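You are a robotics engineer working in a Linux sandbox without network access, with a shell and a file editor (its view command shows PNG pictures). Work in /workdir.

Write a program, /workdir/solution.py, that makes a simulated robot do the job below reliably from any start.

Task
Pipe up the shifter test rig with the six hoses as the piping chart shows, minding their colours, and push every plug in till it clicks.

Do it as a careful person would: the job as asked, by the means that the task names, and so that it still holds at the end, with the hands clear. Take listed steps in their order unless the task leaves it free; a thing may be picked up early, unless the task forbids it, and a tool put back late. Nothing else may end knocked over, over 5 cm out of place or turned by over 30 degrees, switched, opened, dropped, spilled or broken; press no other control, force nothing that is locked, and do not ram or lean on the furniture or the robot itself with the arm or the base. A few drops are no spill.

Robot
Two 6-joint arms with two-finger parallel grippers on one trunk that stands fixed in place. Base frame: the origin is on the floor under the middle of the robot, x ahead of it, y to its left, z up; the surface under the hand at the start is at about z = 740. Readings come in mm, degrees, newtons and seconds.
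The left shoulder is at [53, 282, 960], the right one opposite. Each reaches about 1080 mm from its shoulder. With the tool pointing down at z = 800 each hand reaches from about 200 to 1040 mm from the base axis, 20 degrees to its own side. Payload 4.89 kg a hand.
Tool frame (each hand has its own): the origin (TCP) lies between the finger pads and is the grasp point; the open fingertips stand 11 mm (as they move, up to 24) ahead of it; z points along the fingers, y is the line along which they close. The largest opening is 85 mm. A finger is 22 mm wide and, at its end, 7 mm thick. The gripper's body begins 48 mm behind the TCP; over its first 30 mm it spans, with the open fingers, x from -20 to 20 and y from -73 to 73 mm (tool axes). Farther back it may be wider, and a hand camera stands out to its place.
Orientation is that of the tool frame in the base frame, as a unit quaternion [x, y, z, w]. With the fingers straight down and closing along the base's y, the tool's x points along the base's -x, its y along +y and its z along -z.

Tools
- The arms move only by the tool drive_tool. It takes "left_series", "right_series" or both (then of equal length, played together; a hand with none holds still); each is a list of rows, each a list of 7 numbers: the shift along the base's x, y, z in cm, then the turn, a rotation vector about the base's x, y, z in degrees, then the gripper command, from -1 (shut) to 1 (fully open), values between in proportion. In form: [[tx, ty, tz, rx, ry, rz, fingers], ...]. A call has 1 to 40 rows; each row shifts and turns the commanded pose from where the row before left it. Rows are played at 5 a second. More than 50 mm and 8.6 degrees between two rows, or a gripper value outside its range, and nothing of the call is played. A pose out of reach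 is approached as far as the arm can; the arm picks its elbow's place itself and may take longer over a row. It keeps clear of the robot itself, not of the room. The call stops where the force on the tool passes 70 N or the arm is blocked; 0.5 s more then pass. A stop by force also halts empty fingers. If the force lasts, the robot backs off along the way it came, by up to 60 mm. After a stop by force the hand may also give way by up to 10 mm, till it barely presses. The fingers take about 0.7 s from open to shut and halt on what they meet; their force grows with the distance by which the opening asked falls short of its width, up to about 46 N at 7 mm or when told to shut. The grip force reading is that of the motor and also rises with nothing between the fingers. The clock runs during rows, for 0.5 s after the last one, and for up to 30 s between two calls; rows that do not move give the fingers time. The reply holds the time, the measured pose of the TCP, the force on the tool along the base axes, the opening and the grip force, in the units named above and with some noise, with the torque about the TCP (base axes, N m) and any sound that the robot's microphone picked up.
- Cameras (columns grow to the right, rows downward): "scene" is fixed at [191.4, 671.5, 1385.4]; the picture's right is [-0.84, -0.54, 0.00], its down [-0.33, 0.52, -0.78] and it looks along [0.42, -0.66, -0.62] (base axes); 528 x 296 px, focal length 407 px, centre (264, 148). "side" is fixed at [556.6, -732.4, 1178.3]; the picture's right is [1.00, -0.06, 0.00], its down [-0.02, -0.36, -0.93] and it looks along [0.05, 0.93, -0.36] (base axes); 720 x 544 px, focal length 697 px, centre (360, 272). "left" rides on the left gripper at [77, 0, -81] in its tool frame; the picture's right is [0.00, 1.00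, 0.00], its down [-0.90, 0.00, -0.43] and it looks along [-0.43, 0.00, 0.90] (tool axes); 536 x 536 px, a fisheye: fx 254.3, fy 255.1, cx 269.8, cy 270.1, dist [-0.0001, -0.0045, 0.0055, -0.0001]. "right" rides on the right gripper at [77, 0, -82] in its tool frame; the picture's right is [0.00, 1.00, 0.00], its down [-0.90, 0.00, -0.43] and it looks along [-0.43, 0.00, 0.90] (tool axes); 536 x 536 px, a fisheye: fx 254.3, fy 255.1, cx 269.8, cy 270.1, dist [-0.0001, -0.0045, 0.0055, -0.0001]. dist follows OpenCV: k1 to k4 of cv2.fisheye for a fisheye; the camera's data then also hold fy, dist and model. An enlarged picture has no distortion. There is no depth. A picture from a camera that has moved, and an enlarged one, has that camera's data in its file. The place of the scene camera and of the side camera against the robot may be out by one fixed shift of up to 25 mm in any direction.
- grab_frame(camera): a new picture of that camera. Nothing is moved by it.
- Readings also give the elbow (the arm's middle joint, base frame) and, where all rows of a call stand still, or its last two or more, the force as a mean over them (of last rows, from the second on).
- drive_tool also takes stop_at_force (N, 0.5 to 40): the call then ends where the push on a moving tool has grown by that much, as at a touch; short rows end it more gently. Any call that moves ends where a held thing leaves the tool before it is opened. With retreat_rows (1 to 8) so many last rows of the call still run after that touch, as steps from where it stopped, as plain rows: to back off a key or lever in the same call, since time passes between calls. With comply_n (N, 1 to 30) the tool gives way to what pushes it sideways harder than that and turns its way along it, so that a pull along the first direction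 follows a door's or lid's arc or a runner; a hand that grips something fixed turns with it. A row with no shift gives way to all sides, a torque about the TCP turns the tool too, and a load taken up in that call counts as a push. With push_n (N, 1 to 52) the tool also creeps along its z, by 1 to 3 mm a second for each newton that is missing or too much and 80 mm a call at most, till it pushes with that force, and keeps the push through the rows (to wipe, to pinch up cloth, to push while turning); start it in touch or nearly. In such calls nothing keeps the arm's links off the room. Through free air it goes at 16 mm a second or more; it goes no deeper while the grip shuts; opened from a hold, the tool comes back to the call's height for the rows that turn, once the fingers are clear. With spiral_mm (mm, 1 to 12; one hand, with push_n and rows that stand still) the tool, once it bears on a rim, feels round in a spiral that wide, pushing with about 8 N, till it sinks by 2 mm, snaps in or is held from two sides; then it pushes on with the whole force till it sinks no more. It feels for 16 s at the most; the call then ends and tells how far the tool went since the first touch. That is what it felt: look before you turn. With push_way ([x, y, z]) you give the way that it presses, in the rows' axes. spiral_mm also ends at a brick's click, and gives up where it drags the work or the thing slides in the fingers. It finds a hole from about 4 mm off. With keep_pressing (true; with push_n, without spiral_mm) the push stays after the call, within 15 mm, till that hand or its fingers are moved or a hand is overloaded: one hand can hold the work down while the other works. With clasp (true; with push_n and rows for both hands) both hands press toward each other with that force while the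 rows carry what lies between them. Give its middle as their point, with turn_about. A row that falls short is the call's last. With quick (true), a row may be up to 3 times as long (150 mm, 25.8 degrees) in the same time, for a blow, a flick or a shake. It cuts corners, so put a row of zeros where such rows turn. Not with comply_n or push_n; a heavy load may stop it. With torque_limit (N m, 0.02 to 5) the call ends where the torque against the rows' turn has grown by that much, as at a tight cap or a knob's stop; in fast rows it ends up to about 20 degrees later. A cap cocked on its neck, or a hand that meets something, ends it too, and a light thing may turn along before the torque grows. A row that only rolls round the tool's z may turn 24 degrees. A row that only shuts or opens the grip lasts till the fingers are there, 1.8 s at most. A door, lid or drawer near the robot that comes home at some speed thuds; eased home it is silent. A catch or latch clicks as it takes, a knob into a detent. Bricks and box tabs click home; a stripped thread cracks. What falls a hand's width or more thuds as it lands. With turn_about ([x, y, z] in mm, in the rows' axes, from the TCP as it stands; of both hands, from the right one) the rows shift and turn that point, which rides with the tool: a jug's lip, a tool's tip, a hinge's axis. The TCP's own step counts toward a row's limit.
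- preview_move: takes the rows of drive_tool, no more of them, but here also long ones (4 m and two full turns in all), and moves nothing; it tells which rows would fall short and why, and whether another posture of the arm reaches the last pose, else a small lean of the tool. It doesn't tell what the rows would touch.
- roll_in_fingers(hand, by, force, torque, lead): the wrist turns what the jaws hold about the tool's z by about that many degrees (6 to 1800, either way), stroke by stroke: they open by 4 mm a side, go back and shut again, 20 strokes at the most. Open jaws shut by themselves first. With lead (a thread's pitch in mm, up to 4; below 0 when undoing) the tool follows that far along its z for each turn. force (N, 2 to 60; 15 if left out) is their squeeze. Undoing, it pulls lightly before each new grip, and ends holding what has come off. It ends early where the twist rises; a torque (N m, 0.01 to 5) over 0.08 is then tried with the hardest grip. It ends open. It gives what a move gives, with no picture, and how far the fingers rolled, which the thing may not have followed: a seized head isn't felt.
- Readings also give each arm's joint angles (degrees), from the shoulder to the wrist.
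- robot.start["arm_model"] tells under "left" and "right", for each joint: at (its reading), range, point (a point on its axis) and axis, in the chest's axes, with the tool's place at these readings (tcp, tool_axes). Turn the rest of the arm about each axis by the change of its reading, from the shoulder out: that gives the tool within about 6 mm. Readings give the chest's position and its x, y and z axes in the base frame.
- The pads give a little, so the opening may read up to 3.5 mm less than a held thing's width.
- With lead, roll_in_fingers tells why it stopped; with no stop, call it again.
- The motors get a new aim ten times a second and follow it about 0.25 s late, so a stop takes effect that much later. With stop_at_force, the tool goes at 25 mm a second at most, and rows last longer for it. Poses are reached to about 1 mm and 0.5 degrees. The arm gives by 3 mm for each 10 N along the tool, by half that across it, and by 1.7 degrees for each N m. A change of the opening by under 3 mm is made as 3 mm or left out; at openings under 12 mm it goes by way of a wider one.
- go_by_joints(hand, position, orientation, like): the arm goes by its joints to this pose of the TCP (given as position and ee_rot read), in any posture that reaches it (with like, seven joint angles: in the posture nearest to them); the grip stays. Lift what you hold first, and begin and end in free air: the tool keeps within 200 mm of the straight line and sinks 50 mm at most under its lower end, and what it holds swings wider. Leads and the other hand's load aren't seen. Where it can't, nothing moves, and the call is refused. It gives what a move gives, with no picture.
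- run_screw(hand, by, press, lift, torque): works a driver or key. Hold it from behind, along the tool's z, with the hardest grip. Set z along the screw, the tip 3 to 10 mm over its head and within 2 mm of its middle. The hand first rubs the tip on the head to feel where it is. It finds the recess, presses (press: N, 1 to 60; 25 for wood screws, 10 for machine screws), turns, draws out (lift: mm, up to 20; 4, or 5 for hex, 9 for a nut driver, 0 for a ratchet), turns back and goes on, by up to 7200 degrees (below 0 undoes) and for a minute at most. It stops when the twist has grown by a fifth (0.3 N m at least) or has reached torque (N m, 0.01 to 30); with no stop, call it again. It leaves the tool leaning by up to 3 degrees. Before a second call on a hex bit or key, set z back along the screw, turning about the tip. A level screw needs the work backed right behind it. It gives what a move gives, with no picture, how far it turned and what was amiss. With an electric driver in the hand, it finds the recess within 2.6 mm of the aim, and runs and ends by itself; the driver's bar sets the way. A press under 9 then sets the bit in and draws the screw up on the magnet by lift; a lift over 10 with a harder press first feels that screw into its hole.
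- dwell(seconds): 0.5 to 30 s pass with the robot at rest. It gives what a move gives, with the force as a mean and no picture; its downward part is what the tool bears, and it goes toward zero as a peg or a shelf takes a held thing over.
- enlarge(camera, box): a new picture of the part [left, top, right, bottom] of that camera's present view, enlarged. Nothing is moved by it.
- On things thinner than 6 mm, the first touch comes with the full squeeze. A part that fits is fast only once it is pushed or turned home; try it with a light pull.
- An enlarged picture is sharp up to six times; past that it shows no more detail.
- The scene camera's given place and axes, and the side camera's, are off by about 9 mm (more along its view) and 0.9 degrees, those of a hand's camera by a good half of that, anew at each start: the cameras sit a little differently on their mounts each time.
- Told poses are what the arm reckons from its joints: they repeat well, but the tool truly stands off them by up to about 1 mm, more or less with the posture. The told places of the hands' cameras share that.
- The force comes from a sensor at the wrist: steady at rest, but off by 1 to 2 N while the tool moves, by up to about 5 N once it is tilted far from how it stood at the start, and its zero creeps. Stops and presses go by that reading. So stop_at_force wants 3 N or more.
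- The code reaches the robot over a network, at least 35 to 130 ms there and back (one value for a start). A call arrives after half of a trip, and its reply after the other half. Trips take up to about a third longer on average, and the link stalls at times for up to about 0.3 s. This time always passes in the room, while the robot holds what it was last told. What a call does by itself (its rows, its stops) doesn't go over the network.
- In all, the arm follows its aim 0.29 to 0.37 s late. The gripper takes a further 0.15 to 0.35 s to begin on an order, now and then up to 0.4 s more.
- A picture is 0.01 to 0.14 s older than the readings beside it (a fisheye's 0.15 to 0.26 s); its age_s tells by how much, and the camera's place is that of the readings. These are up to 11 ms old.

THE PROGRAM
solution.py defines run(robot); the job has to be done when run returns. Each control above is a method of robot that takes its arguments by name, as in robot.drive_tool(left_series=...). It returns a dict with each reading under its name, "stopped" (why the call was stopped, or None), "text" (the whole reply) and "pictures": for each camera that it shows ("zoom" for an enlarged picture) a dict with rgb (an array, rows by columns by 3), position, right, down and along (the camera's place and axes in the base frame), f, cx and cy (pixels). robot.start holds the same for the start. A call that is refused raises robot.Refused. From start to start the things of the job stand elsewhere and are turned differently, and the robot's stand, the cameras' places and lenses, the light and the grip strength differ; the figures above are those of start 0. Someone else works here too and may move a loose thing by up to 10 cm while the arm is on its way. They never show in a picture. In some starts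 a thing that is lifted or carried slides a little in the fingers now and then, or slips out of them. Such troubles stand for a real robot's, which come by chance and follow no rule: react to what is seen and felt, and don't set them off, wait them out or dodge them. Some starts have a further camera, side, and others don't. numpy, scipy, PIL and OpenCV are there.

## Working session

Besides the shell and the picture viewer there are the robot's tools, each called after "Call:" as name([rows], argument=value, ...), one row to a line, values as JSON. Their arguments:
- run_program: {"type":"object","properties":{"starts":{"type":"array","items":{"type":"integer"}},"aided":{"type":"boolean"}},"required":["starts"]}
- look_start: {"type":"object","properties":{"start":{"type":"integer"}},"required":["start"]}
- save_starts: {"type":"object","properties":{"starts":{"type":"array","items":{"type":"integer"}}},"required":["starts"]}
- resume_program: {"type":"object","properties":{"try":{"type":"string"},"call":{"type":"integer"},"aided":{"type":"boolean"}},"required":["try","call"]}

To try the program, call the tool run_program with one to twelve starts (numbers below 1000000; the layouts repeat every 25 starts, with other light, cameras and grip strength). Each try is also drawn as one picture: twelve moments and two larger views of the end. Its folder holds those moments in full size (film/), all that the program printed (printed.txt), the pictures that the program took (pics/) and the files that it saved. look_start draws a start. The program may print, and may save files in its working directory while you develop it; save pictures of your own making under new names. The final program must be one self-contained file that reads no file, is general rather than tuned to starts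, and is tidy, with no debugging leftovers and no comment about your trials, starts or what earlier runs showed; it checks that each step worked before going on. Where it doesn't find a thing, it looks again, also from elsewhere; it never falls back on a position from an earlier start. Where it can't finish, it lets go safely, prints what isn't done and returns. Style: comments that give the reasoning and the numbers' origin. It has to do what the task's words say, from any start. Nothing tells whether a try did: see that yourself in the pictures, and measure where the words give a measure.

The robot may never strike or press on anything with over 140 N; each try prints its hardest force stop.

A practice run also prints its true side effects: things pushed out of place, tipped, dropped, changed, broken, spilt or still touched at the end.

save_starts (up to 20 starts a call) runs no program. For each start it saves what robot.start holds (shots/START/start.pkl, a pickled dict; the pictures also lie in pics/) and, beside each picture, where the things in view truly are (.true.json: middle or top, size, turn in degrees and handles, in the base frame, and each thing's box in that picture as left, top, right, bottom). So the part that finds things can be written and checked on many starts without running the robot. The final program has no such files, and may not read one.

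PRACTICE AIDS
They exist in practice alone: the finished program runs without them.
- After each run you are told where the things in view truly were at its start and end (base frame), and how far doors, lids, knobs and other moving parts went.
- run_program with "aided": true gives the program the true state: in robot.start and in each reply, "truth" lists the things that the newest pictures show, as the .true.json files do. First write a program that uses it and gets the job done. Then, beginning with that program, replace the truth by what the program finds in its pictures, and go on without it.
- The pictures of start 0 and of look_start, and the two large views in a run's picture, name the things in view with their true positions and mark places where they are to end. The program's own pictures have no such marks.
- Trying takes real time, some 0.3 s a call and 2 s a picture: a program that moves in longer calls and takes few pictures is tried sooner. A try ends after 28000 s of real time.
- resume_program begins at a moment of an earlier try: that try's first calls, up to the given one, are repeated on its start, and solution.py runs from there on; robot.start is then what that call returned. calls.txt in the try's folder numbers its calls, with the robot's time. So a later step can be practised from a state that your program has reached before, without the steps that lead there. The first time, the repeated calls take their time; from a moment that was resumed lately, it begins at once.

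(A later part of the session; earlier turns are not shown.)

Call:
run_program(starts=[2,4,11,17,20,21,24,6])

```text
start 2: the program ran to its end; ended at 1960 s after 895 calls; force stops 0; side effects: none; picture: runs/020_start2/film.png
truly, at the start (base frame, mm): blue hose middle [651.0, 123.0, 743.0]; blue hose plug middle [751.0, 113.0, 747.0], turned -111.0 degrees; blue hose plug middle [732.0, 64.0, 747.0], turned -111.0 degrees; blue hose middle [594.0, -103.0, 743.0]; blue hose plug middle [693.0, -85.0, 747.0], turned -95.0 degrees; blue hose plug middle [689.0, -137.0, 747.0], turned -95.0 degrees; red hose middle [668.0, 263.0, 743.0]; red hose plug middle [765.0, 236.0, 747.0], turned -120.0 degrees; red hose plug middle [738.0, 192.0, 747.0], turned -120.0 degrees; red hose middle [561.0, 51.0, 743.0]; red hose plug middle [661.0, 39.0, 747.0], turned -112.0 degrees; red hose plug middle [642.0, -9.0, 747.0], turned -112.0 degrees; yellow hose middle [677.0, 367.0, 743.0]; yellow hose plug middle [772.0, 401.0, 747.0], turned -85.0 degrees; yellow hose plug middle [776.0, 349.0, 747.0], turned -85.0 degrees; yellow hose middle [709.0, -336.0, 743.0]
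truly, at the end (base frame, mm): blue hose middle [681.0, 112.0, 764.0]; blue hose plug middle [775.0, 153.0, 785.0], turned -91.0 degrees; blue hose plug middle [775.0, 68.0, 785.0], turned -90.0 degrees; blue hose middle [681.0, -14.0, 766.0]; blue hose plug middle [775.0, 26.0, 785.0], turned -90.0 degrees; blue hose plug middle [775.0, -59.0, 785.0], turned -90.0 degrees; red hose middle [680.0, 212.0, 771.0]; red hose plug middle [775.0, 243.0, 784.0], turned -91.0 degrees; red hose plug middle [775.0, 193.0, 785.0], turned -90.0 degrees; red hose middle [683.0, -85.0, 769.0]; red hose plug middle [775.0, -19.0, 785.0], turned -90.0 degrees; red hose plug middle [775.0, -149.0, 785.0], turned -90.0 degrees; yellow hose middle [690.0, 207.0, 785.0]; yellow hose plug middle [775.0, 113.0, 785.0], turned 89.0 degrees; yellow hose plug middle [775.0, 303.0, 784.0], turned 90.0 degrees; yellow hose middle [681.0, -152.0, 768.0]
All twelve plugs are home.

start 4: the program ran to its end; ended at 1559 s after 762 calls; force stops 0; side effects: none; picture: runs/020_start4/film.png
truly, at the start (base frame, mm): blue hose middle [585.0, 60.0, 743.0]; blue hose plug middle [681.0, 90.0, 747.0], turned -87.0 degrees; blue hose plug middle [683.0, 38.0, 747.0], turned -87.0 degrees; blue hose middle [468.0, -81.0, 744.0]; blue hose plug middle [566.0, -59.0, 748.0], turned -93.0 degrees; blue hose plug middle [564.0, -111.0, 747.0], turned -93.0 degrees; red hose middle [486.0, 134.0, 743.0]; red hose plug middle [581.0, 167.0, 747.0], turned -86.0 degrees; red hose plug middle [585.0, 115.0, 747.0], turned -86.0 degrees; red hose middle [595.0, -47.0, 743.0]; red hose plug middle [690.0, -15.0, 747.0], turned -86.0 degrees; red hose plug middle [694.0,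 -67.0, 747.0], turned -86.0 degrees; yellow hose middle [610.0, 223.0, 743.0]; yellow hose plug middle [704.0, 260.0, 747.0], turned -84.0 degrees; yellow hose plug middle [710.0, 208.0, 747.0], turned -84.0 degrees; yellow hose middle [550.0, -344.0, 743.0]
truly, at the end (base frame, mm): blue hose middle [631.0, 59.0, 765.0]; blue hose plug middle [725.0, 103.0, 785.0], turned -90.0 degrees; blue hose plug middle [725.0, 18.0, 785.0], turned -90.0 degrees; blue hose middle [631.0, -67.0, 767.0]; blue hose plug middle [725.0, -24.0, 785.0], turned -90.0 degrees; blue hose plug middle [725.0, -109.0, 785.0], turned -90.0 degrees; red hose middle [635.0, 190.0, 774.0]; red hose plug middle [725.0, 193.0, 785.0], turned -91.0 degrees; red hose plug middle [725.0, 143.0, 785.0], turned -91.0 degrees; red hose middle [633.0, -134.0, 770.0]; red hose plug middle [725.0, -69.0, 785.0], turned -90.0 degrees; red hose plug middle [725.0, -199.0, 785.0], turned -90.0 degrees; yellow hose middle [642.0, 157.0, 769.0]; yellow hose plug middle [725.0, 253.0, 785.0], turned -89.0 degrees; yellow hose plug middle [725.0, 63.0, 785.0], turned -91.0 degrees; yellow hose middle [632.0, -201.0, 770.0]
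All twelve plugs are home.

start 11: the program ran to its end; ended at 1289 s after 571 calls; force stops 0; side effects: none; picture: runs/020_start11/film.png
truly, at the start (base frame, mm): blue hose middle [564.0, 122.0, 743.0]; blue hose plug middle [657.0, 160.0, 747.0], turned -83.0 degrees; blue hose plug middle [664.0, 109.0, 747.0], turned -83.0 degrees; blue hose middle [523.0, -34.0, 745.0]; blue hose plug middle [623.0, -17.0, 748.0], turned -93.0 degrees; blue hose plug middle [616.0, -69.0, 747.0], turned -95.0 degrees; red hose middle [614.0, 220.0, 743.0]; red hose plug middle [704.0, 266.0, 747.0], turned -78.0 degrees; red hose plug middle [715.0, 215.0, 747.0], turned -78.0 degrees; red hose middle [619.0, -12.0, 743.0]; red hose plug middle [716.0, 16.0, 747.0], turned -89.0 degrees; red hose plug middle [717.0, -36.0, 747.0], turned -89.0 degrees; yellow hose middle [578.0, 460.0, 743.0]; yellow hose plug middle [671.0, 419.0, 747.0], turned -129.0 degrees; yellow hose plug middle [638.0, 379.0, 747.0], turned -129.0 degrees; yellow hose middle [518.0, -120.0, 743.0]
truly, at the end (base frame, mm): blue hose middle [632.0, 159.0, 764.0]; blue hose plug middle [725.0, 203.0, 785.0], turned -89.0 degrees; blue hose plug middle [725.0, 118.0, 785.0], turned -90.0 degrees; blue hose middle [631.0, 35.0, 766.0]; blue hose plug middle [725.0, 76.0, 785.0], turned -90.0 degrees; blue hose plug middle [725.0, -9.0, 785.0], turned -90.0 degrees; red hose middle [630.0, 271.0, 770.0]; red hose plug middle [725.0, 293.0, 785.0], turned -91.0 degrees; red hose plug middle [725.0, 243.0, 785.0], turned -90.0 degrees; red hose middle [633.0, -35.0, 769.0]; red hose plug middle [725.0, 31.0, 785.0], turned -89.0 degrees; red hose plug middle [725.0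, -99.0, 785.0], turned -90.0 degrees; yellow hose middle [641.0, 257.0, 769.0]; yellow hose plug middle [725.0, 353.0, 785.0], turned -90.0 degrees; yellow hose plug middle [725.0, 163.0, 785.0], turned -92.0 degrees; yellow hose middle [632.0, -101.0, 771.0]
All twelve plugs are home.

start 17: the program ran to its end; ended at 1312 s after 640 calls; force stops 0; side effects: none; picture: runs/020_start17/film.png
truly, at the start (base frame, mm): blue hose middle [724.0, 17.0, 743.0]; blue hose plug middle [824.0, 29.0, 747.0], turned -98.0 degrees; blue hose plug middle [817.0, -23.0, 747.0], turned -98.0 degrees; blue hose middle [672.0, -182.0, 743.0]; blue hose plug middle [772.0, -195.0, 747.0], turned -112.0 degrees; blue hose plug middle [753.0, -243.0, 747.0], turned -112.0 degrees; red hose middle [699.0, 116.0, 743.0]; red hose plug middle [788.0, 163.0, 747.0], turned -77.0 degrees; red hose plug middle [799.0, 112.0, 747.0], turned -77.0 degrees; red hose middle [594.0, -84.0, 743.0]; red hose plug middle [692.0, -62.0, 747.0], turned -92.0 degrees; red hose plug middle [690.0, -114.0, 747.0], turned -92.0 degrees; yellow hose middle [598.0, 223.0, 743.0]; yellow hose plug middle [697.0, 244.0, 747.0], turned -93.0 degrees; yellow hose plug middle [694.0, 192.0, 747.0], turned -93.0 degrees; yellow hose middle [661.0, -375.0, 743.0]
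truly, at the end (base frame, mm): blue hose middle [731.0, 10.0, 767.0]; blue hose plug middle [825.0, 53.0, 785.0], turned -90.0 degrees; blue hose plug middle [825.0, -32.0, 785.0], turned -90.0 degrees; blue hose middle [731.0, -112.0, 766.0]; blue hose plug middle [825.0, -74.0, 785.0], turned -90.0 degrees; blue hose plug middle [825.0, -159.0, 785.0], turned -90.0 degrees; red hose middle [730.0, 112.0, 770.0]; red hose plug middle [825.0, 143.0, 785.0], turned -90.0 degrees; red hose plug middle [825.0, 93.0, 785.0], turned -90.0 degrees; red hose middle [733.0, -185.0, 767.0]; red hose plug middle [825.0, -119.0, 785.0], turned -89.0 degrees; red hose plug middle [825.0, -249.0, 785.0], turned -90.0 degrees; yellow hose middle [741.0, 106.0, 771.0]; yellow hose plug middle [825.0, 203.0, 785.0], turned -89.0 degrees; yellow hose plug middle [825.0, 13.0, 785.0], turned -91.0 degrees; yellow hose middle [732.0, -253.0, 768.0]
All twelve plugs are home.

start 20: the program ran to its end; ended at 1287 s after 596 calls; force stops 0; side effects: none; picture: runs/020_start20/film.png
truly, at the start (base frame, mm): blue hose middle [607.0, -37.0, 743.0]; blue hose plug middle [704.0, -9.0, 747.0], turned -88.0 degrees; blue hose plug middle [705.0, -61.0, 747.0], turned -89.0 degrees; blue hose middle [636.0, -232.0, 743.0]; blue hose plug middle [740.0, -222.0, 747.0], turned -115.0 degrees; blue hose plug middle [719.0, -269.0, 747.0], turned -115.0 degrees; red hose middle [528.0, -23.0, 745.0]; red hose plug middle [626.0, 0.0, 747.0], turned -89.0 degrees; red hose plug middle [625.0, -41.0, 748.0], turned -86.0 degrees; red hose middle [558.0, -188.0, 743.0]; red hose plug middle [648.0, -144.0, 747.0], turned -79.0 degrees; red hose plug middle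 [658.0, -195.0, 747.0], turned -79.0 degrees; yellow hose middle [662.0, 185.0, 743.0]; yellow hose plug middle [762.0, 177.0, 747.0], turned -109.0 degrees; yellow hose plug middle [745.0, 128.0, 747.0], turned -109.0 degrees; yellow hose middle [649.0, -459.0, 743.0]
truly, at the end (base frame, mm): blue hose middle [681.0, -37.0, 766.0]; blue hose plug middle [775.0, 3.0, 785.0], turned -90.0 degrees; blue hose plug middle [775.0, -82.0, 785.0], turned -90.0 degrees; blue hose middle [684.0, -182.0, 765.0]; blue hose plug middle [775.0, -124.0, 785.0], turned -90.0 degrees; blue hose plug middle [775.0, -209.0, 785.0], turned -90.0 degrees; red hose middle [679.0, 63.0, 769.0]; red hose plug middle [775.0, 93.0, 784.0], turned -91.0 degrees; red hose plug middle [775.0, 43.0, 785.0], turned -90.0 degrees; red hose middle [684.0, -231.0, 767.0]; red hose plug middle [775.0, -169.0, 785.0], turned -89.0 degrees; red hose plug middle [775.0, -299.0, 785.0], turned -90.0 degrees; yellow hose middle [692.0, 55.0, 770.0]; yellow hose plug middle [775.0, 153.0, 785.0], turned -90.0 degrees; yellow hose plug middle [775.0, -37.0, 785.0], turned -91.0 degrees; yellow hose middle [682.0, -303.0, 768.0]
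All twelve plugs are home.

start 21: the program ran to its end; ended at 1871 s after 865 calls; force stops 0; side effects: none; picture: runs/020_start21/film.png
truly, at the start (base frame, mm): blue hose middle [660.0, 12.0, 743.0]; blue hose plug middle [758.0, 36.0, 747.0], turned -91.0 degrees; blue hose plug middle [757.0, -16.0, 747.0], turned -91.0 degrees; blue hose middle [649.0, -195.0, 750.0]; blue hose plug middle [742.0, -159.0, 747.0], turned -89.0 degrees; blue hose plug middle [743.0, -211.0, 747.0], turned -88.0 degrees; red hose middle [633.0, 174.0, 743.0]; red hose plug middle [731.0, 200.0, 747.0], turned -90.0 degrees; red hose plug middle [730.0, 148.0, 747.0], turned -90.0 degrees; red hose middle [576.0, -74.0, 743.0]; red hose plug middle [672.0, -106.0, 747.0], turned -123.0 degrees; red hose plug middle [643.0, -149.0, 747.0], turned -123.0 degrees; yellow hose middle [685.0, 299.0, 743.0]; yellow hose plug middle [786.0, 293.0, 747.0], turned -108.0 degrees; yellow hose plug middle [770.0, 244.0, 747.0], turned -108.0 degrees; yellow hose middle [579.0, -235.0, 743.0]
truly, at the end (base frame, mm): blue hose middle [682.0, 6.0, 765.0]; blue hose plug middle [775.0, 53.0, 785.0], turned -90.0 degrees; blue hose plug middle [775.0, -32.0, 785.0], turned -90.0 degrees; blue hose middle [697.0, -153.0, 774.0]; blue hose plug middle [775.0, -74.0, 785.0], turned -89.0 degrees; blue hose plug middle [775.0, -159.0, 785.0], turned -88.0 degrees; red hose middle [679.0, 117.0, 768.0]; red hose plug middle [774.0, 143.0, 784.0], turned -90.0 degrees; red hose plug middle [775.0, 93.0, 785.0], turned -89.0 degrees; red hose middle [686.0, -179.0, 771.0]; red hose plug middle [775.0, -119.0, 785.0], turned -90.0 degrees; red hose plug middle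 [774.0, -249.0, 786.0], turned -92.0 degrees; yellow hose middle [692.0, 106.0, 769.0]; yellow hose plug middle [775.0, 203.0, 785.0], turned -90.0 degrees; yellow hose plug middle [775.0, 13.0, 785.0], turned -91.0 degrees; yellow hose middle [683.0, -254.0, 763.0]
All twelve plugs are home.

start 24: the program ran to its end; ended at 1848 s after 939 calls; force stops 0; side effects: none; picture: runs/020_start24/film.png
truly, at the start (base frame, mm): blue hose middle [618.0, 8.0, 743.0]; blue hose plug middle [719.0, 13.0, 747.0], turned -102.0 degrees; blue hose plug middle [708.0, -38.0, 747.0], turned -102.0 degrees; blue hose middle [676.0, -288.0, 746.0]; blue hose plug middle [763.0, -239.0, 747.0], turned -75.0 degrees; blue hose plug middle [776.0, -289.0, 747.0], turned -75.0 degrees; red hose middle [656.0, 158.0, 743.0]; red hose plug middle [746.0, 180.0, 747.0], turned -93.0 degrees; red hose plug middle [744.0, 128.0, 747.0], turned -93.0 degrees; red hose middle [590.0, -118.0, 743.0]; red hose plug middle [688.0, -95.0, 747.0], turned -92.0 degrees; red hose plug middle [686.0, -147.0, 747.0], turned -92.0 degrees; yellow hose middle [500.0, 146.0, 743.0]; yellow hose plug middle [599.0, 165.0, 748.0], turned -95.0 degrees; yellow hose plug middle [595.0, 113.0, 747.0], turned -94.0 degrees; yellow hose middle [569.0, -247.0, 743.0]
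truly, at the end (base frame, mm): blue hose middle [682.0, 6.0, 763.0]; blue hose plug middle [775.0, 53.0, 785.0], turned -90.0 degrees; blue hose plug middle [775.0, -32.0, 785.0], turned -90.0 degrees; blue hose middle [682.0, -113.0, 765.0]; blue hose plug middle [775.0, -74.0, 785.0], turned -90.0 degrees; blue hose plug middle [775.0, -159.0, 784.0], turned -90.0 degrees; red hose middle [675.0, 104.0, 766.0]; red hose plug middle [754.0, 148.0, 749.0], turned -83.0 degrees; red hose plug middle [775.0, 93.0, 785.0], turned -90.0 degrees; red hose middle [683.0, -185.0, 767.0]; red hose plug middle [775.0, -119.0, 785.0], turned -89.0 degrees; red hose plug middle [775.0, -249.0, 785.0], turned -90.0 degrees; yellow hose middle [693.0, 106.0, 764.0]; yellow hose plug middle [775.0, 203.0, 785.0], turned -89.0 degrees; yellow hose plug middle [775.0, 13.0, 785.0], turned -91.0 degrees; yellow hose middle [682.0, -253.0, 769.0]
Not done: no plug is home in gate cylinder OUT.

start 6: the program ran to its end; ended at 1157 s after 586 calls; force stops 0; side effects: none; picture: runs/020_start6/film.png
truly, at the start (base frame, mm): blue hose middle [608.0, 93.0, 743.0]; blue hose plug middle [711.0, 77.0, 747.0], turned -125.0 degrees; blue hose plug middle [681.0, 35.0, 747.0], turned -125.0 degrees; blue hose middle [508.0, -117.0, 743.0]; blue hose plug middle [609.0, -116.0, 747.0], turned -104.0 degrees; blue hose plug middle [597.0, -166.0, 747.0], turned -104.0 degrees; red hose middle [546.0, 159.0, 743.0]; red hose plug middle [645.0, 175.0, 747.0], turned -96.0 degrees; red hose plug middle [640.0, 123.0, 747.0], turned -96.0 degrees; red hose middle [608.0, -59.0, 743.0]; red hose plug middle [707.0, -42.0, 747.0], turned -96.0 degrees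; red hose plug middle [702.0, -94.0, 747.0], turned -96.0 degrees; yellow hose middle [621.0, 366.0, 743.0]; yellow hose plug middle [718.0, 340.0, 747.0], turned -120.0 degrees; yellow hose plug middle [692.0, 295.0, 747.0], turned -120.0 degrees; yellow hose middle [526.0, -270.0, 743.0]
truly, at the end (base frame, mm): blue hose middle [634.0, 45.0, 766.0]; blue hose plug middle [725.0, 103.0, 785.0], turned -90.0 degrees; blue hose plug middle [725.0, 18.0, 785.0], turned -90.0 degrees; blue hose middle [631.0, -65.0, 766.0]; blue hose plug middle [725.0, -24.0, 785.0], turned -90.0 degrees; blue hose plug middle [725.0, -109.0, 785.0], turned -90.0 degrees; red hose middle [630.0, 175.0, 771.0]; red hose plug middle [725.0, 193.0, 785.0], turned -90.0 degrees; red hose plug middle [725.0, 143.0, 785.0], turned -90.0 degrees; red hose middle [633.0, -135.0, 769.0]; red hose plug middle [725.0, -69.0, 785.0], turned -89.0 degrees; red hose plug middle [725.0, -199.0, 785.0], turned -90.0 degrees; yellow hose middle [641.0, 156.0, 771.0]; yellow hose plug middle [725.0, 253.0, 785.0], turned -89.0 degrees; yellow hose plug middle [725.0, 63.0, 785.0], turned -91.0 degrees; yellow hose middle [632.0, -203.0, 769.0]
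All twelve plugs are home.
```

```bash
cd /workdir && ls && ls src && wc -l src/*.py && cat lg.sh mk.sh && ls -d tries/* runs/* 2>/dev/null | tail -20
```

```text
camstat.py
core.py
geo.py
lg.sh
mk.sh
mont.py
pics
pr.sh
runs
sh.py
shots
showlog.py
solution.py
src
start0
stats.py
t1.py
t10.py
t11.py
t12.py
t13.py
t14.py
t15.py
t2.py
t3.py
t4.py
t5.py
t6.py
t7.py
t8.py
t9.py
v
xlib.py
a_base.py
b_rig.py
c_hose.py
d_work.py
e_job.py
x_collect.py
x_dev.py
x_exp.py
  248 src/a_base.py
  152 src/b_rig.py
  288 src/c_hose.py
  311 src/d_work.py
  274 src/e_job.py
   43 src/x_collect.py
   44 src/x_dev.py
   27 src/x_exp.py
 1387 total
# condensed log: lg.sh runs/NNN_startS
python3 - "$@" <<"P" | sed -e "s/ e[456]\.[0-9] P[23][0-9]\* S-\?[01]\.[0-9]\?/ ok/g; s/\( S[01]\.[0-9]\?\)\{5,\}/ S../g; s/ p0.0//g; s/ r-[45]\.[0-9],s\(1.0\|0.9\)//g"
import sys,re,glob
for run in sorted(glob.glob('runs/'+sys.argv[1]+'*')):
    print('==',run); out=[]
    for l in open(run+'/log.txt'):
        t=l[:4].strip(); b=re.sub(r' +',' ',l[4:].strip()); b=b.replace('[ ','[').replace(' ]',']')
        if b.startswith('connect'):
            m=re.match(r'connect (\w+) (\S+) (\S+) empty \[(.*)\]',b)
            if m.group(4): out.append('\n%s %s%s/%d:'%(t,m.group(1)[0],m.group(2),len(m.group(4).split(','))))
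        elif b.startswith('tow'): out.append('\n%s T%s%s'%(t,b.split()[1][0],b.split()[2]))
        elif b.startswith('pinch'): m=re.search(r'cost (\S+)',b); out.append('p'+m.group(1))
        elif b.startswith('can take'):
            m=re.match(r'can take \w+ \[(\S+) (\S+)\] (\S+) (\S+) (\S+)',b); out.append('(%d,%d,%d)'%tuple(float(m.group(i)) for i in (1,2,3))+('' if float(m.group(4))<0.001 and m.group(5)=='True' else '!c%s,%s'%(m.group(4),m.group(5))))
        elif b.startswith('plug '):
            m=re.search(r'rise (\S+) share (\S+)',b)
            if abs(float(m.group(1)))>4 or float(m.group(2))<0.8: out.append('r%s,s%s'%m.groups())
        elif b.startswith('in hand'):
            m=re.search(r'tip \[(.*)\] (\S+)',b); v=[float(x) for x in m.group(1).split()]
            if max(map(abs,v))>2 or float(m.group(2))<0.6: out.append('INHAND%s,%s'%(v,m.group(2)))
        elif b.startswith('probe'):
            m=re.match(r'probe (\S+) (\S+) depth (\S+)',b); out.append('e%s'%m.group(3))
        elif b.startswith('push'):
            m=re.search(r'F \[(\S+)',b); out.append('P%d%s'%(-float(m.group(1)),'*' if 'snap' in b else ''))
        elif b.startswith('seat'):
            m=re.match(r'seat \w+ (\S+) \[(\S+) .*\] (\S+)',b); out.append('S%s%s'%(m.group(2),'' if float(m.group(3))>0.75 else '?%s@%s'%(m.group(3),m.group(1))))
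        elif b.startswith(('lowered','dragged','carried','laid')):
            m=re.search(r'gap (\S+)(.*)',b); g=float(m.group(1)); r=m.group(2).strip()
            if r or b.startswith('laid') or (b.startswith('dragged') and g<3) or (b.startswith('carried') and abs(g-14.5)>2): out.append(b.split()[0].upper()+'(%s %s)'%(g,r[:25]+r[90:]))
        elif b.startswith('shut'):
            g=float(re.search(r'gap (\S+)',b).group(1))
            if abs(g-4.5)>1.6 and abs(g-14.5)>1.6: out.append('SHUT%s'%g)
        elif b.startswith('pic'):
            if 'unseen' in b or 'seat' in b: out.append(b.replace(' ',''))
        elif b.startswith(('free','draw','high')): out.append(b.split()[0].upper())
        elif b.startswith('calibrated'): out.append('cal%s'%b[b.rindex('] ')+2:].replace(' ',''))
        elif b.startswith(('table',)): pass
        elif b.startswith('rough'): out.append('rough'+b.split()[-1])
        elif b.startswith(('hoses','eased','checkpoint')): pass
        else: out.append(b)
    s=' '.join(out)
    print(s.replace('\n','| ') if len(sys.argv)<3 else s); print(t,open(run+'/printed.txt').read()[-300:].strip())
P
cd /workdir; cat src/a_base.py src/b_rig.py src/c_hose.py src/d_work.py src/e_job.py src/x_dev.py $1 > solution.py; cp solution.py core.py; python3 -c "import solution"
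runs/016_start8
runs/016_start9
runs/017_start8
runs/018_start7
runs/019_start12
runs/019_start15
runs/019_start19
runs/019_start22
runs/019_start30
runs/019_start32
runs/019_start33
runs/019_start35
runs/020_start11
runs/020_start17
runs/020_start2
runs/020_start20
runs/020_start21
runs/020_start24
runs/020_start4
runs/020_start6
```

```bash
cd /workdir && cat src/a_base.py src/b_rig.py
```

```text
"""Pipe up the shifter test rig: six hoses, twelve push-in plugs.

Lengths are in mm, angles in degrees and forces in N, in the robot's base frame unless said otherwise.
"""
import cv2
import numpy as np
from scipy import ndimage
from scipy.optimize import least_squares
from scipy.spatial.transform import Rotation

UP = np.array([0.0, 0.0, 1.0])
TABLE_GUESS = 740.0            # from the robot's description; each hand then feels for the true height

# The rig, measured in enlarged pictures. A port is named by its offset from the rig's middle (to the left is +).
PORTS = {"gate cylinder IN": 256, "gate cylinder OUT": 196, "gate valve A": 146, "gate valve P": 106,
         "gate valve B": 66, "air block X": 21, "air block Y": -21, "gear valve A": -66, "gear valve P": -106,
         "gear valve B": -146, "gear cylinder OUT": -196, "gear cylinder IN": -256}
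# The piping chart as (colour, inner port, outer port). Working outward leaves each hose free table to lie on.
CHART = [("blue", "air block X", "gate valve P"), ("yellow", "gate valve B", "gate cylinder IN"),
         ("red", "gate valve A", "gate cylinder OUT"), ("blue", "air block Y", "gear valve P"),
         ("red", "gear valve A", "gear cylinder OUT"), ("yellow", "gear valve B", "gear cylinder IN")]
PORT_HEIGHT = 44.0             # of the bores' axes over the table
BORE_RADIUS = 3.5
PLATE_FRONT = 11.0             # the base plate begins this far behind the ports' faces

# A plug, along its axis from the end where the hose enters: a coloured taper and barrel, a hex nut, a nipple.
TAPER, BARREL_END, NUT_END, PLUG_LENGTH = 6.0, 25.5, 33.0, 45.0
REAR_RADIUS, BARREL_RADIUS = 3.8, 7.25
SEAT_DEPTH = PLUG_LENGTH - NUT_END     # the whole nipple goes into the port
PLUG_REST, PLUG_TILT = 7.0, 1.0        # height and rise of the axis of a plug that lies on the table
HOSE_RADIUS, HOSE_LENGTH = 2.25, 306.0

# The gripper, from the robot's description.
PAD_WIDTH, FINGER_THICKNESS, FINGER_REACH, FULL_GAP = 22.0, 7.0, 24.0, 85.0
TOOL_DOWN = Rotation.from_matrix([[-1, 0, 0], [0, 1, 0], [0, 0, -1]])


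def unit(v):
    return v / np.linalg.norm(v, axis=-1, keepdims=True)


def heading(yaw, rise=0.0):
    """The unit vector that points yaw degrees left of straight ahead and rise degrees upward."""
    yaw, rise = np.radians(yaw), np.radians(rise)
    return np.array([np.cos(yaw) * np.cos(rise), np.sin(yaw) * np.cos(rise), np.sin(rise)])


def yaw_of(direction):
    return np.degrees(np.arctan2(direction[1], direction[0]))


def wrap(angle):
    return (angle + 180.0) % 360.0 - 180.0


def tool_turn(yaw=0.0, lean=0.0):
    """Fingers down and closing across the heading yaw; lean swings their tips forward along that heading."""
    return Rotation.from_euler("ZY", [yaw, -lean], degrees=True) * TOOL_DOWN


def ramp(x, low, high):
    """0 at low, 1 at high, linear between."""
    return np.clip((x - low) / (high - low), 0.0, 1.0)


class View:
    """A picture with its camera. mount is the camera's error: a turn (radians) and a shift, in its own axes."""

    def __init__(self, picture, mount=None):
        self.picture = picture
        self.rgb = picture["rgb"]
        self.axes = np.array([picture["right"], picture["down"], picture["along"]], float)
        self.position = np.array(picture["position"], float)
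        if mount is not None:
            self.position = self.position + mount[3:] @ self.axes
            self.axes = Rotation.from_rotvec(mount[:3]).as_matrix().T @ self.axes
        self.focal = np.array([picture["f"], picture.get("fy", picture["f"])], float)
        self.centre = np.array([picture["cx"], picture["cy"]], float)
        self.fisheye = picture.get("model") == "fisheye"

    def _stretch(self, angle):
        return np.polyval(np.r_[self.picture["dist"][::-1], 1.0], angle * angle)

    def project(self, points):
        local = (np.asarray(points, float) - self.position) @ self.axes.T
        if self.fisheye:
            radius = np.hypot(local[..., 0], local[..., 1]) + 1e-9
            angle = np.arctan2(radius, local[..., 2])
            scale = angle * self._stretch(angle) / radius
        else:
            scale = 1.0 / np.maximum(local[..., 2], 1e-3)
        return local[..., :2] * scale[..., None] * self.focal + self.centre

    def rays(self, pixels):
        flat = (np.asarray(pixels, float) - self.centre) / self.focal
        depth = np.ones(flat.shape[:-1])
        if self.fisheye:
            radius = np.linalg.norm(flat, axis=-1) + 1e-9
            angle = radius / self._stretch(radius / self._stretch(radius))
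            flat, depth = flat * (np.sin(angle) / radius)[..., None], np.cos(angle)
        return unit(np.concatenate([flat, depth[..., None]], axis=-1)) @ self.axes

    def on_plane(self, pixels, point, normal=UP):
        rays = self.rays(pixels)
        return self.position + rays * (((point - self.position) @ normal) / (rays @ normal))[..., None]

    def shows(self, points, margin=0.0):
        pixels = self.project(points)
        inside = np.all((pixels >= margin) & (pixels <= np.array(self.rgb.shape[1::-1]) - 1 - margin), axis=-1)
        if self.fisheye:       # its corners are black beyond about 290 px
            inside &= np.linalg.norm(pixels - self.centre, axis=-1) < 280 - margin
        return inside

    def sample(self, image, points):
        """The values of an image of this view at points in the room, 0 outside it."""
        return sample(image, self.project(points))


def sample(image, pixels):
    """Bilinear samples of an image at an array of (column, row) positions of any shape, 0 outside it."""
    flat = np.asarray(pixels, np.float32).reshape(-1, 2)
    count = len(flat)
    flat = np.concatenate([flat, np.zeros((-count % 1024, 2), np.float32)]).reshape(-1, 1024, 2)
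    values = cv2.remap(image, flat, None, cv2.INTER_LINEAR, borderMode=cv2.BORDER_CONSTANT)
    return values.reshape(-1, *image.shape[2:])[:count].reshape(*np.shape(pixels)[:-1], *image.shape[2:])


def grid(origin, first, second, a, b):
    """Points origin + a * first + b * second; a runs along the columns, b along the rows."""
    return origin + np.asarray(a)[None, :, None] * first + np.asarray(b)[:, None, None] * second


def log_colours(rgb):
    """Brightness, red against green and blue against green, as logarithms: light and colour cast only add to them."""
    red, green, blue = np.moveaxis(np.log(cv2.GaussianBlur(rgb.astype(np.float32), (0, 0), 0.7) + 6.0), -1, 0)
    return np.stack([(red + green) / 2, red - green, blue - green], axis=-1)


def table_colour(colours):
    """The log colour of the wood: the commonest one among the pixels that are neither black nor grey or blue."""
    pixels = colours[::3, ::3].reshape(-1, 3)
    pixels = pixels[(pixels[:, 0] > np.log(50)) & (pixels[:, 2] - pixels[:, 1] < -0.12)]
    if len(pixels) < 50:
        return np.array([np.log(170), 0.22, -0.42], np.float32)
    middle = np.median(pixels, axis=0)
    for _ in range(3):
        near = np.linalg.norm(pixels[:, 1:] - middle[1:], axis=1)
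        middle = np.median(pixels[near <= max(0.15, np.percentile(near, 10))], axis=0)
    return middle


class Hand:
    """One arm with its gripper and camera. It keeps the commanded pose, since rows are steps from that."""

    def __init__(self, robot, side):
        self.robot, self.side = robot, side
        self.sign = 1 if side == "left" else -1
        self.mount = np.zeros(6)
        self.table = TABLE_GUESS
        self.wood = table_colour(log_colours(robot.start["pictures"][side]["rgb"]))
        self.rig = None
        self.opening = FULL_GAP
        self.misses = []           # where it has failed to take hold since it last succeeded
        self._read(robot.start)
        self.aim, self.aim_turn = self.position, self.turn
        self._note_camera(robot.start["pictures"][side])

    def _read(self, reply):
        self.position = np.array(reply[self.side + "_position"], float)
        self.turn = Rotation.from_quat(reply[self.side + "_ee_rot"])
        self.force = np.array(reply.get(self.side + "_mean force", reply[self.side + "_contact_force"]), float)
        self.gap = reply[self.side + "_finger_gap"]
        self.stopped = reply["stopped"]
        self.heard = str(reply.get("heard", ""))
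        self.text = reply["text"]; tick(reply["clock"]); watch(self)  #DEV

    def _note_camera(self, picture):
        """Keep the fisheye's data and its told place in the tool's frame, to foresee what it will show."""
        view = View(picture)
        self.lens = picture
        self.camera_offset = self.turn.inv().apply(view.position - self.position)
        self.camera_axes = self.turn.inv().apply(view.axes)

    def view_from(self, position, turn):
        right, down, along = turn.apply(self.camera_axes)
        place = position + turn.apply(self.camera_offset)
        return View(dict(self.lens, position=place, right=right, down=down, along=along), self.mount)

    def drive(self, rows, **options):
        """Play rows of (shift in mm, turn in degrees) at the present opening."""
        fingers = 2.0 * self.opening / FULL_GAP - 1.0
        for first in range(0, len(rows), 40):
            part = rows[first:first + 40]
            series = [[*map(float, np.divide(shift, 10.0)), *map(float, turn), float(fingers)] for shift, turn in part]
            self._read(self.robot.drive_tool(**{self.side + "_series": series}, **options))
            if self.stopped or "push_n" in options:
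                self.aim, self.aim_turn = self.position, self.turn
                return
            for shift, turn in part:
                self.aim = self.aim + shift
                self.aim_turn = Rotation.from_rotvec(turn, degrees=True) * self.aim_turn

    def follow(self, poses, step=40.0, rest=2, **options):
        """Go along straight lines through (position, turn) poses; rest rows let the lagging arm come to a stand."""
        rows, position, turn = [], self.aim, self.aim_turn
        for next_position, next_turn in poses:
            next_turn = turn if next_turn is None else next_turn
            shift, swing = np.asarray(next_position, float) - position, (next_turn * turn.inv()).as_rotvec(degrees=True)
            count = int(np.ceil(max(np.linalg.norm(shift) / step, np.linalg.norm(swing) / 8.0, 1e-3)))
            rows += [(shift / count, swing / count)] * count
            position, turn = position + shift, next_turn
        self.drive(rows + [(np.zeros(3), np.zeros(3))] * rest, **options)

    def go(self, position, turn=None, **options):
        self.follow([(position, turn)], **options)

    def shift(self, offset, **options):
        self.go(self.aim + offset, **options)

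    def wait(self, rows, **options):
        self.drive([(np.zeros(3), np.zeros(3))] * rows, **options)

    def place(self, position, turn, via=()):
        """Go to a pose in free air, and take out what is left over from lag or from an earlier stop."""
        self.follow([*via, (position, turn)], rest=4)
        for _ in range(2):
            if self.stopped or (np.linalg.norm(self.position - position) < 0.4 and (self.turn * turn.inv()).magnitude() < 0.005):
                break
            self.aim, self.aim_turn = self.position, self.turn
            self.go(position, turn, rest=3)

    def set_opening(self, opening):
        self.opening = opening
        self.wait(2)

    def look(self):
        return View(self.robot.grab_frame(camera=self.side)["pictures"][self.side], self.mount)

    def look_at(self, points, margin=8.0):
        """An enlarged picture that just holds these points; boxes under 90 px (six times) would show no more."""
        pixels = self.view_from(self.position, self.turn).project(np.reshape(points, (-1, 3)))
        low, high = pixels.min(axis=0), pixels.max(axis=0)
        size = self.lens["rgb"].shape[0]
        half = np.clip((high - low).max() / 2 + margin, 45.0, 190.0)
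        middle = np.clip((low + high) / 2, half, size - half)
        box = [int(round(v)) for v in (*(middle - half), *(middle + half))]
        return View(self.robot.enlarge(camera=self.side, box=box)["pictures"]["zoom"], self.mount)


class Rig:
    """The rig's place: the middle of the row of port faces, and the heading along which plugs go in."""

    def __init__(self, middle, yaw):
        self.middle, self.yaw = np.array(middle, float), yaw
        self.inward, self.left = heading(yaw), heading(yaw + 90)

    def port(self, offset):
        return self.middle + offset * self.left

    def spot(self, distance, offset, height=0.0):
        """The point that far in front of the ports' faces, to the left and over the table."""
        return self.port(offset) - distance * self.inward + (height - PORT_HEIGHT) * UP

    def local(self, points):
        """(distance in front of the ports' faces, offset to the left) of points in the room."""
        relative = np.asarray(points) - self.middle
        return -relative @ self.inward, relative @ self.left

    def seated_plug(self, offset, colour):
        return Plug(colour, self.port(offset) - NUT_END * self.inward, self.yaw)

    def clears(self, position, turn, opening, seated):
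        """Whether the gripper in this pose keeps off the rig and the plugs that are in its ports."""
        # (height over the fingertips, half width beyond the gap, half thickness), measured in side views
        outline = [(0, 7, 11), (20, 12, 11), (37, 16, 11), (45, 30, 20), (60, 40, 20), (88, 62, 20)]
        points = [(x * thickness, y * (opening / 2 + width), FINGER_REACH - height)
                  for height, width, thickness in outline for x in (-1, 0, 1) for y in np.linspace(-1, 1, 9)]
        points += [(x, y, FINGER_REACH - 82) for x in (55, 100) for y in (-28, 0, 28)]        # the camera's underside
        points = position + turn.apply(points)
        distance, offset = self.local(points)
        height = points[:, 2] - self.middle[2] + PORT_HEIGHT
        hit = (abs(offset) < 305) & (((distance < 3) & (height < 56)) | ((distance < -12) & (height < 95)))
        for port in seated:
            hit |= (abs(offset - port) < BARREL_RADIUS + 3) & (distance < NUT_END + 2) & (height < 54)
        return not hit.any()


def find_rig(views, table):
    """The rig's rough place and a score from 0 to 1, by how well a sparse colour model of it fits the views."""
    def patch(depths, offsets, heights):
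        offsets = np.concatenate([offsets, np.negative(offsets)])
        return np.array([(d, o, h) for d in depths for o in offsets for h in heights], float)

    # (kind of surface, points as depth, offset and height over the table)
    model = [(0, patch([-4], np.arange(20, 300, 40), [0])),                # wood in front of the plate
             (0, patch([20, 40], [314], [0])),                             # and beyond its ends
             (1, patch([15], np.arange(30, 300, 32), [6])),                # the dark blue plate
             (1, patch([17], [0, 30], [25, 35])),                          # the air block
             (2, patch([28, 55], [186, 226, 266], [68])),                  # the cylinders' white tops
             (3, patch([17], [56, 86, 126, 156], [36, 50]))]               # the valves' dark faces
    kinds = []
    for view in views:
        colours = log_colours(view.rgb)
        light, red, blue = np.moveaxis(colours - table_colour(colours), -1, 0)
        cool = blue - red
        surfaces = [ramp(abs(cool), 0.3, 0.15) * ramp(light, -0.9, -0.6), ramp(cool, 0.7, 1.1) * ramp(light, -0.3, -0.6),
                    ramp(cool, 0.2, 0.4) * ramp(light, -0.15, 0.05), ramp(light, -0.3, -0.55) * ramp(cool, 1.1, 0.8)]
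        kinds.append([cv2.GaussianBlur(s.astype(np.float32), (0, 0), 1.0) for s in surfaces])

    def best_of(xs, ys, yaws):
        places = grid(table * UP, heading(0), heading(90), xs, ys).reshape(-1, 1, 3)
        results = []
        for yaw in yaws:
            frame = np.array([heading(yaw), heading(yaw + 90), UP])
            score = sum(np.mean([view.sample(maps[kind], places + points @ frame) for view, maps in zip(views, kinds)],
                                axis=(0, 2)) for kind, points in model) / len(model)
            results.append((score.max(), *places[score.argmax(), 0, :2], yaw))
        return max(results)

    score, x, y, yaw = best_of(np.arange(600, 1000, 8.0), np.arange(-240, 280, 12.0), np.arange(-21, 22, 3.0))
    score, x, y, yaw = best_of(x + np.arange(-12, 13, 2.0), y + np.arange(-18, 19, 3.0), yaw + np.arange(-3, 3.1, 0.5))
    return Rig([x, y, table + PORT_HEIGHT], yaw), score


def bore_spots(view, rig, low, high, reach):
    """Rows of (offset, height over the row of ports, contrast) of what looks like a dark bore in a bright ring.

    The picture is rectified onto the plane of the ports' faces, from offset low to high and reach beyond. The
    ring has to be bright in every quarter, which the black sleeve under a port's rim is not.
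    """
    step = 0.25
    across, upward = np.meshgrid(*[np.arange(-6.0, 6.01, step)] * 2)
    radius, quarter = np.hypot(across, upward), np.floor(np.arctan2(upward, across) / (np.pi / 2) + 0.5) % 4
    offsets, heights = np.arange(low - reach - 7, high + reach + 7, step), np.arange(-reach - 7, reach + 7, step)
    face = view.sample(view.rgb, grid(rig.middle, rig.left, UP, offsets, heights)).max(axis=-1)
    face = np.log(face.astype(np.float32) + 15.0)

    def mean_over(area):
        return cv2.filter2D(face, -1, (area / area.sum()).astype(np.float32))

    ring = (radius > BORE_RADIUS + 0.2) & (radius < 5.6)
    quarters = np.array([mean_over(ring & (quarter == k)) for k in range(4)])
    bore = mean_over(radius < BORE_RADIUS - 0.1)
    contrast, weakest = quarters.mean(axis=0) - bore, quarters.min(axis=0) - bore
    rows, columns = np.nonzero((contrast == ndimage.maximum_filter(contrast, 13)) & (weakest > 0.08) & (contrast > 0.25))
    return np.column_stack([offsets[columns], heights[rows], (contrast + weakest)[rows, columns] / 2])


def find_bores(view, rig, reach):
    """[(port's offset, pixel)] of the bores in a view, each within reach of its expected place.

    Two spots taken for two ports fix a shift, scale and slope; the pairing that puts most ports on spots wins.
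    """
    offsets = np.array([o for o in PORTS.values() if view.shows(rig.port(o), -20.0)
                        and unit(rig.port(o) - view.position) @ rig.inward > 0.35], float)
    if len(offsets) < 3:
        return []
    spots = bore_spots(view, rig, offsets.min(), offsets.max(), reach)
    spots = spots[np.argsort(-spots[:, 2])[:40]]
    places = spots[:, 0] + 1j * spots[:, 1]
    pairs = [(o, p) for o in offsets for p in places if abs(p - o) < reach]
    best, found = 0.0, []
    for first, first_place in pairs:
        for second, second_place in pairs:
            factor = (second_place - first_place) / (second - first) if second > first + 60 else 0.0
            if abs(factor - 1) > 0.12:
                continue
            miss = abs((first_place + (offsets - first) * factor)[:, None] - places)
            nearest, hit = miss.argmin(axis=1), miss.min(axis=1) < 2.0
            score = np.minimum(spots[nearest[hit], 2], 0.7).sum()
            if hit.sum() >= 3 and score > best:
                best, found = score, list(zip(offsets[hit], spots[nearest[hit]]))
    return [(offset, view.project(rig.port(spot[0]) + spot[1] * UP)) for offset, spot in found]


def fit_rig_and_mount(sightings, rig, mount):
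    """Adjust the rig's place and the camera's mount to [(picture, [(offset, pixel)])]; the ports' height is known.

    Returns both and the median miss in mm.
    """
    def unpack(values):
        return Rig([values[0], values[1], rig.middle[2]], values[2]), values[3:]

    def misses(values):
        new_rig, new_mount = unpack(values)
        parts = []
        for picture, bores in sightings:
            view = View(picture, new_mount)
            points = np.array([new_rig.port(offset) for offset, _ in bores])
            to_mm = np.linalg.norm(points - view.position, axis=1)[:, None] / view.focal
            parts.append(((view.project(points) - [pixel for _, pixel in bores]) * to_mm).ravel())
        return np.concatenate(parts)

    def cost(values):          # the mount is good to about 0.6 degrees and 7 mm, a sighting to about 0.3 mm
        return np.r_[misses(values) / 0.3, values[3:6] / np.radians(0.6), values[6:] / 7.0]

    start = np.r_[rig.middle[:2], rig.yaw, mount]
    values = least_squares(cost, start, loss="soft_l1", x_scale=[1, 1, 0.2, 0.003, 0.003, 0.003, 1, 1, 1]).x
    return *unpack(values), np.median(np.linalg.norm(misses(values).reshape(-1, 2), axis=1))
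```

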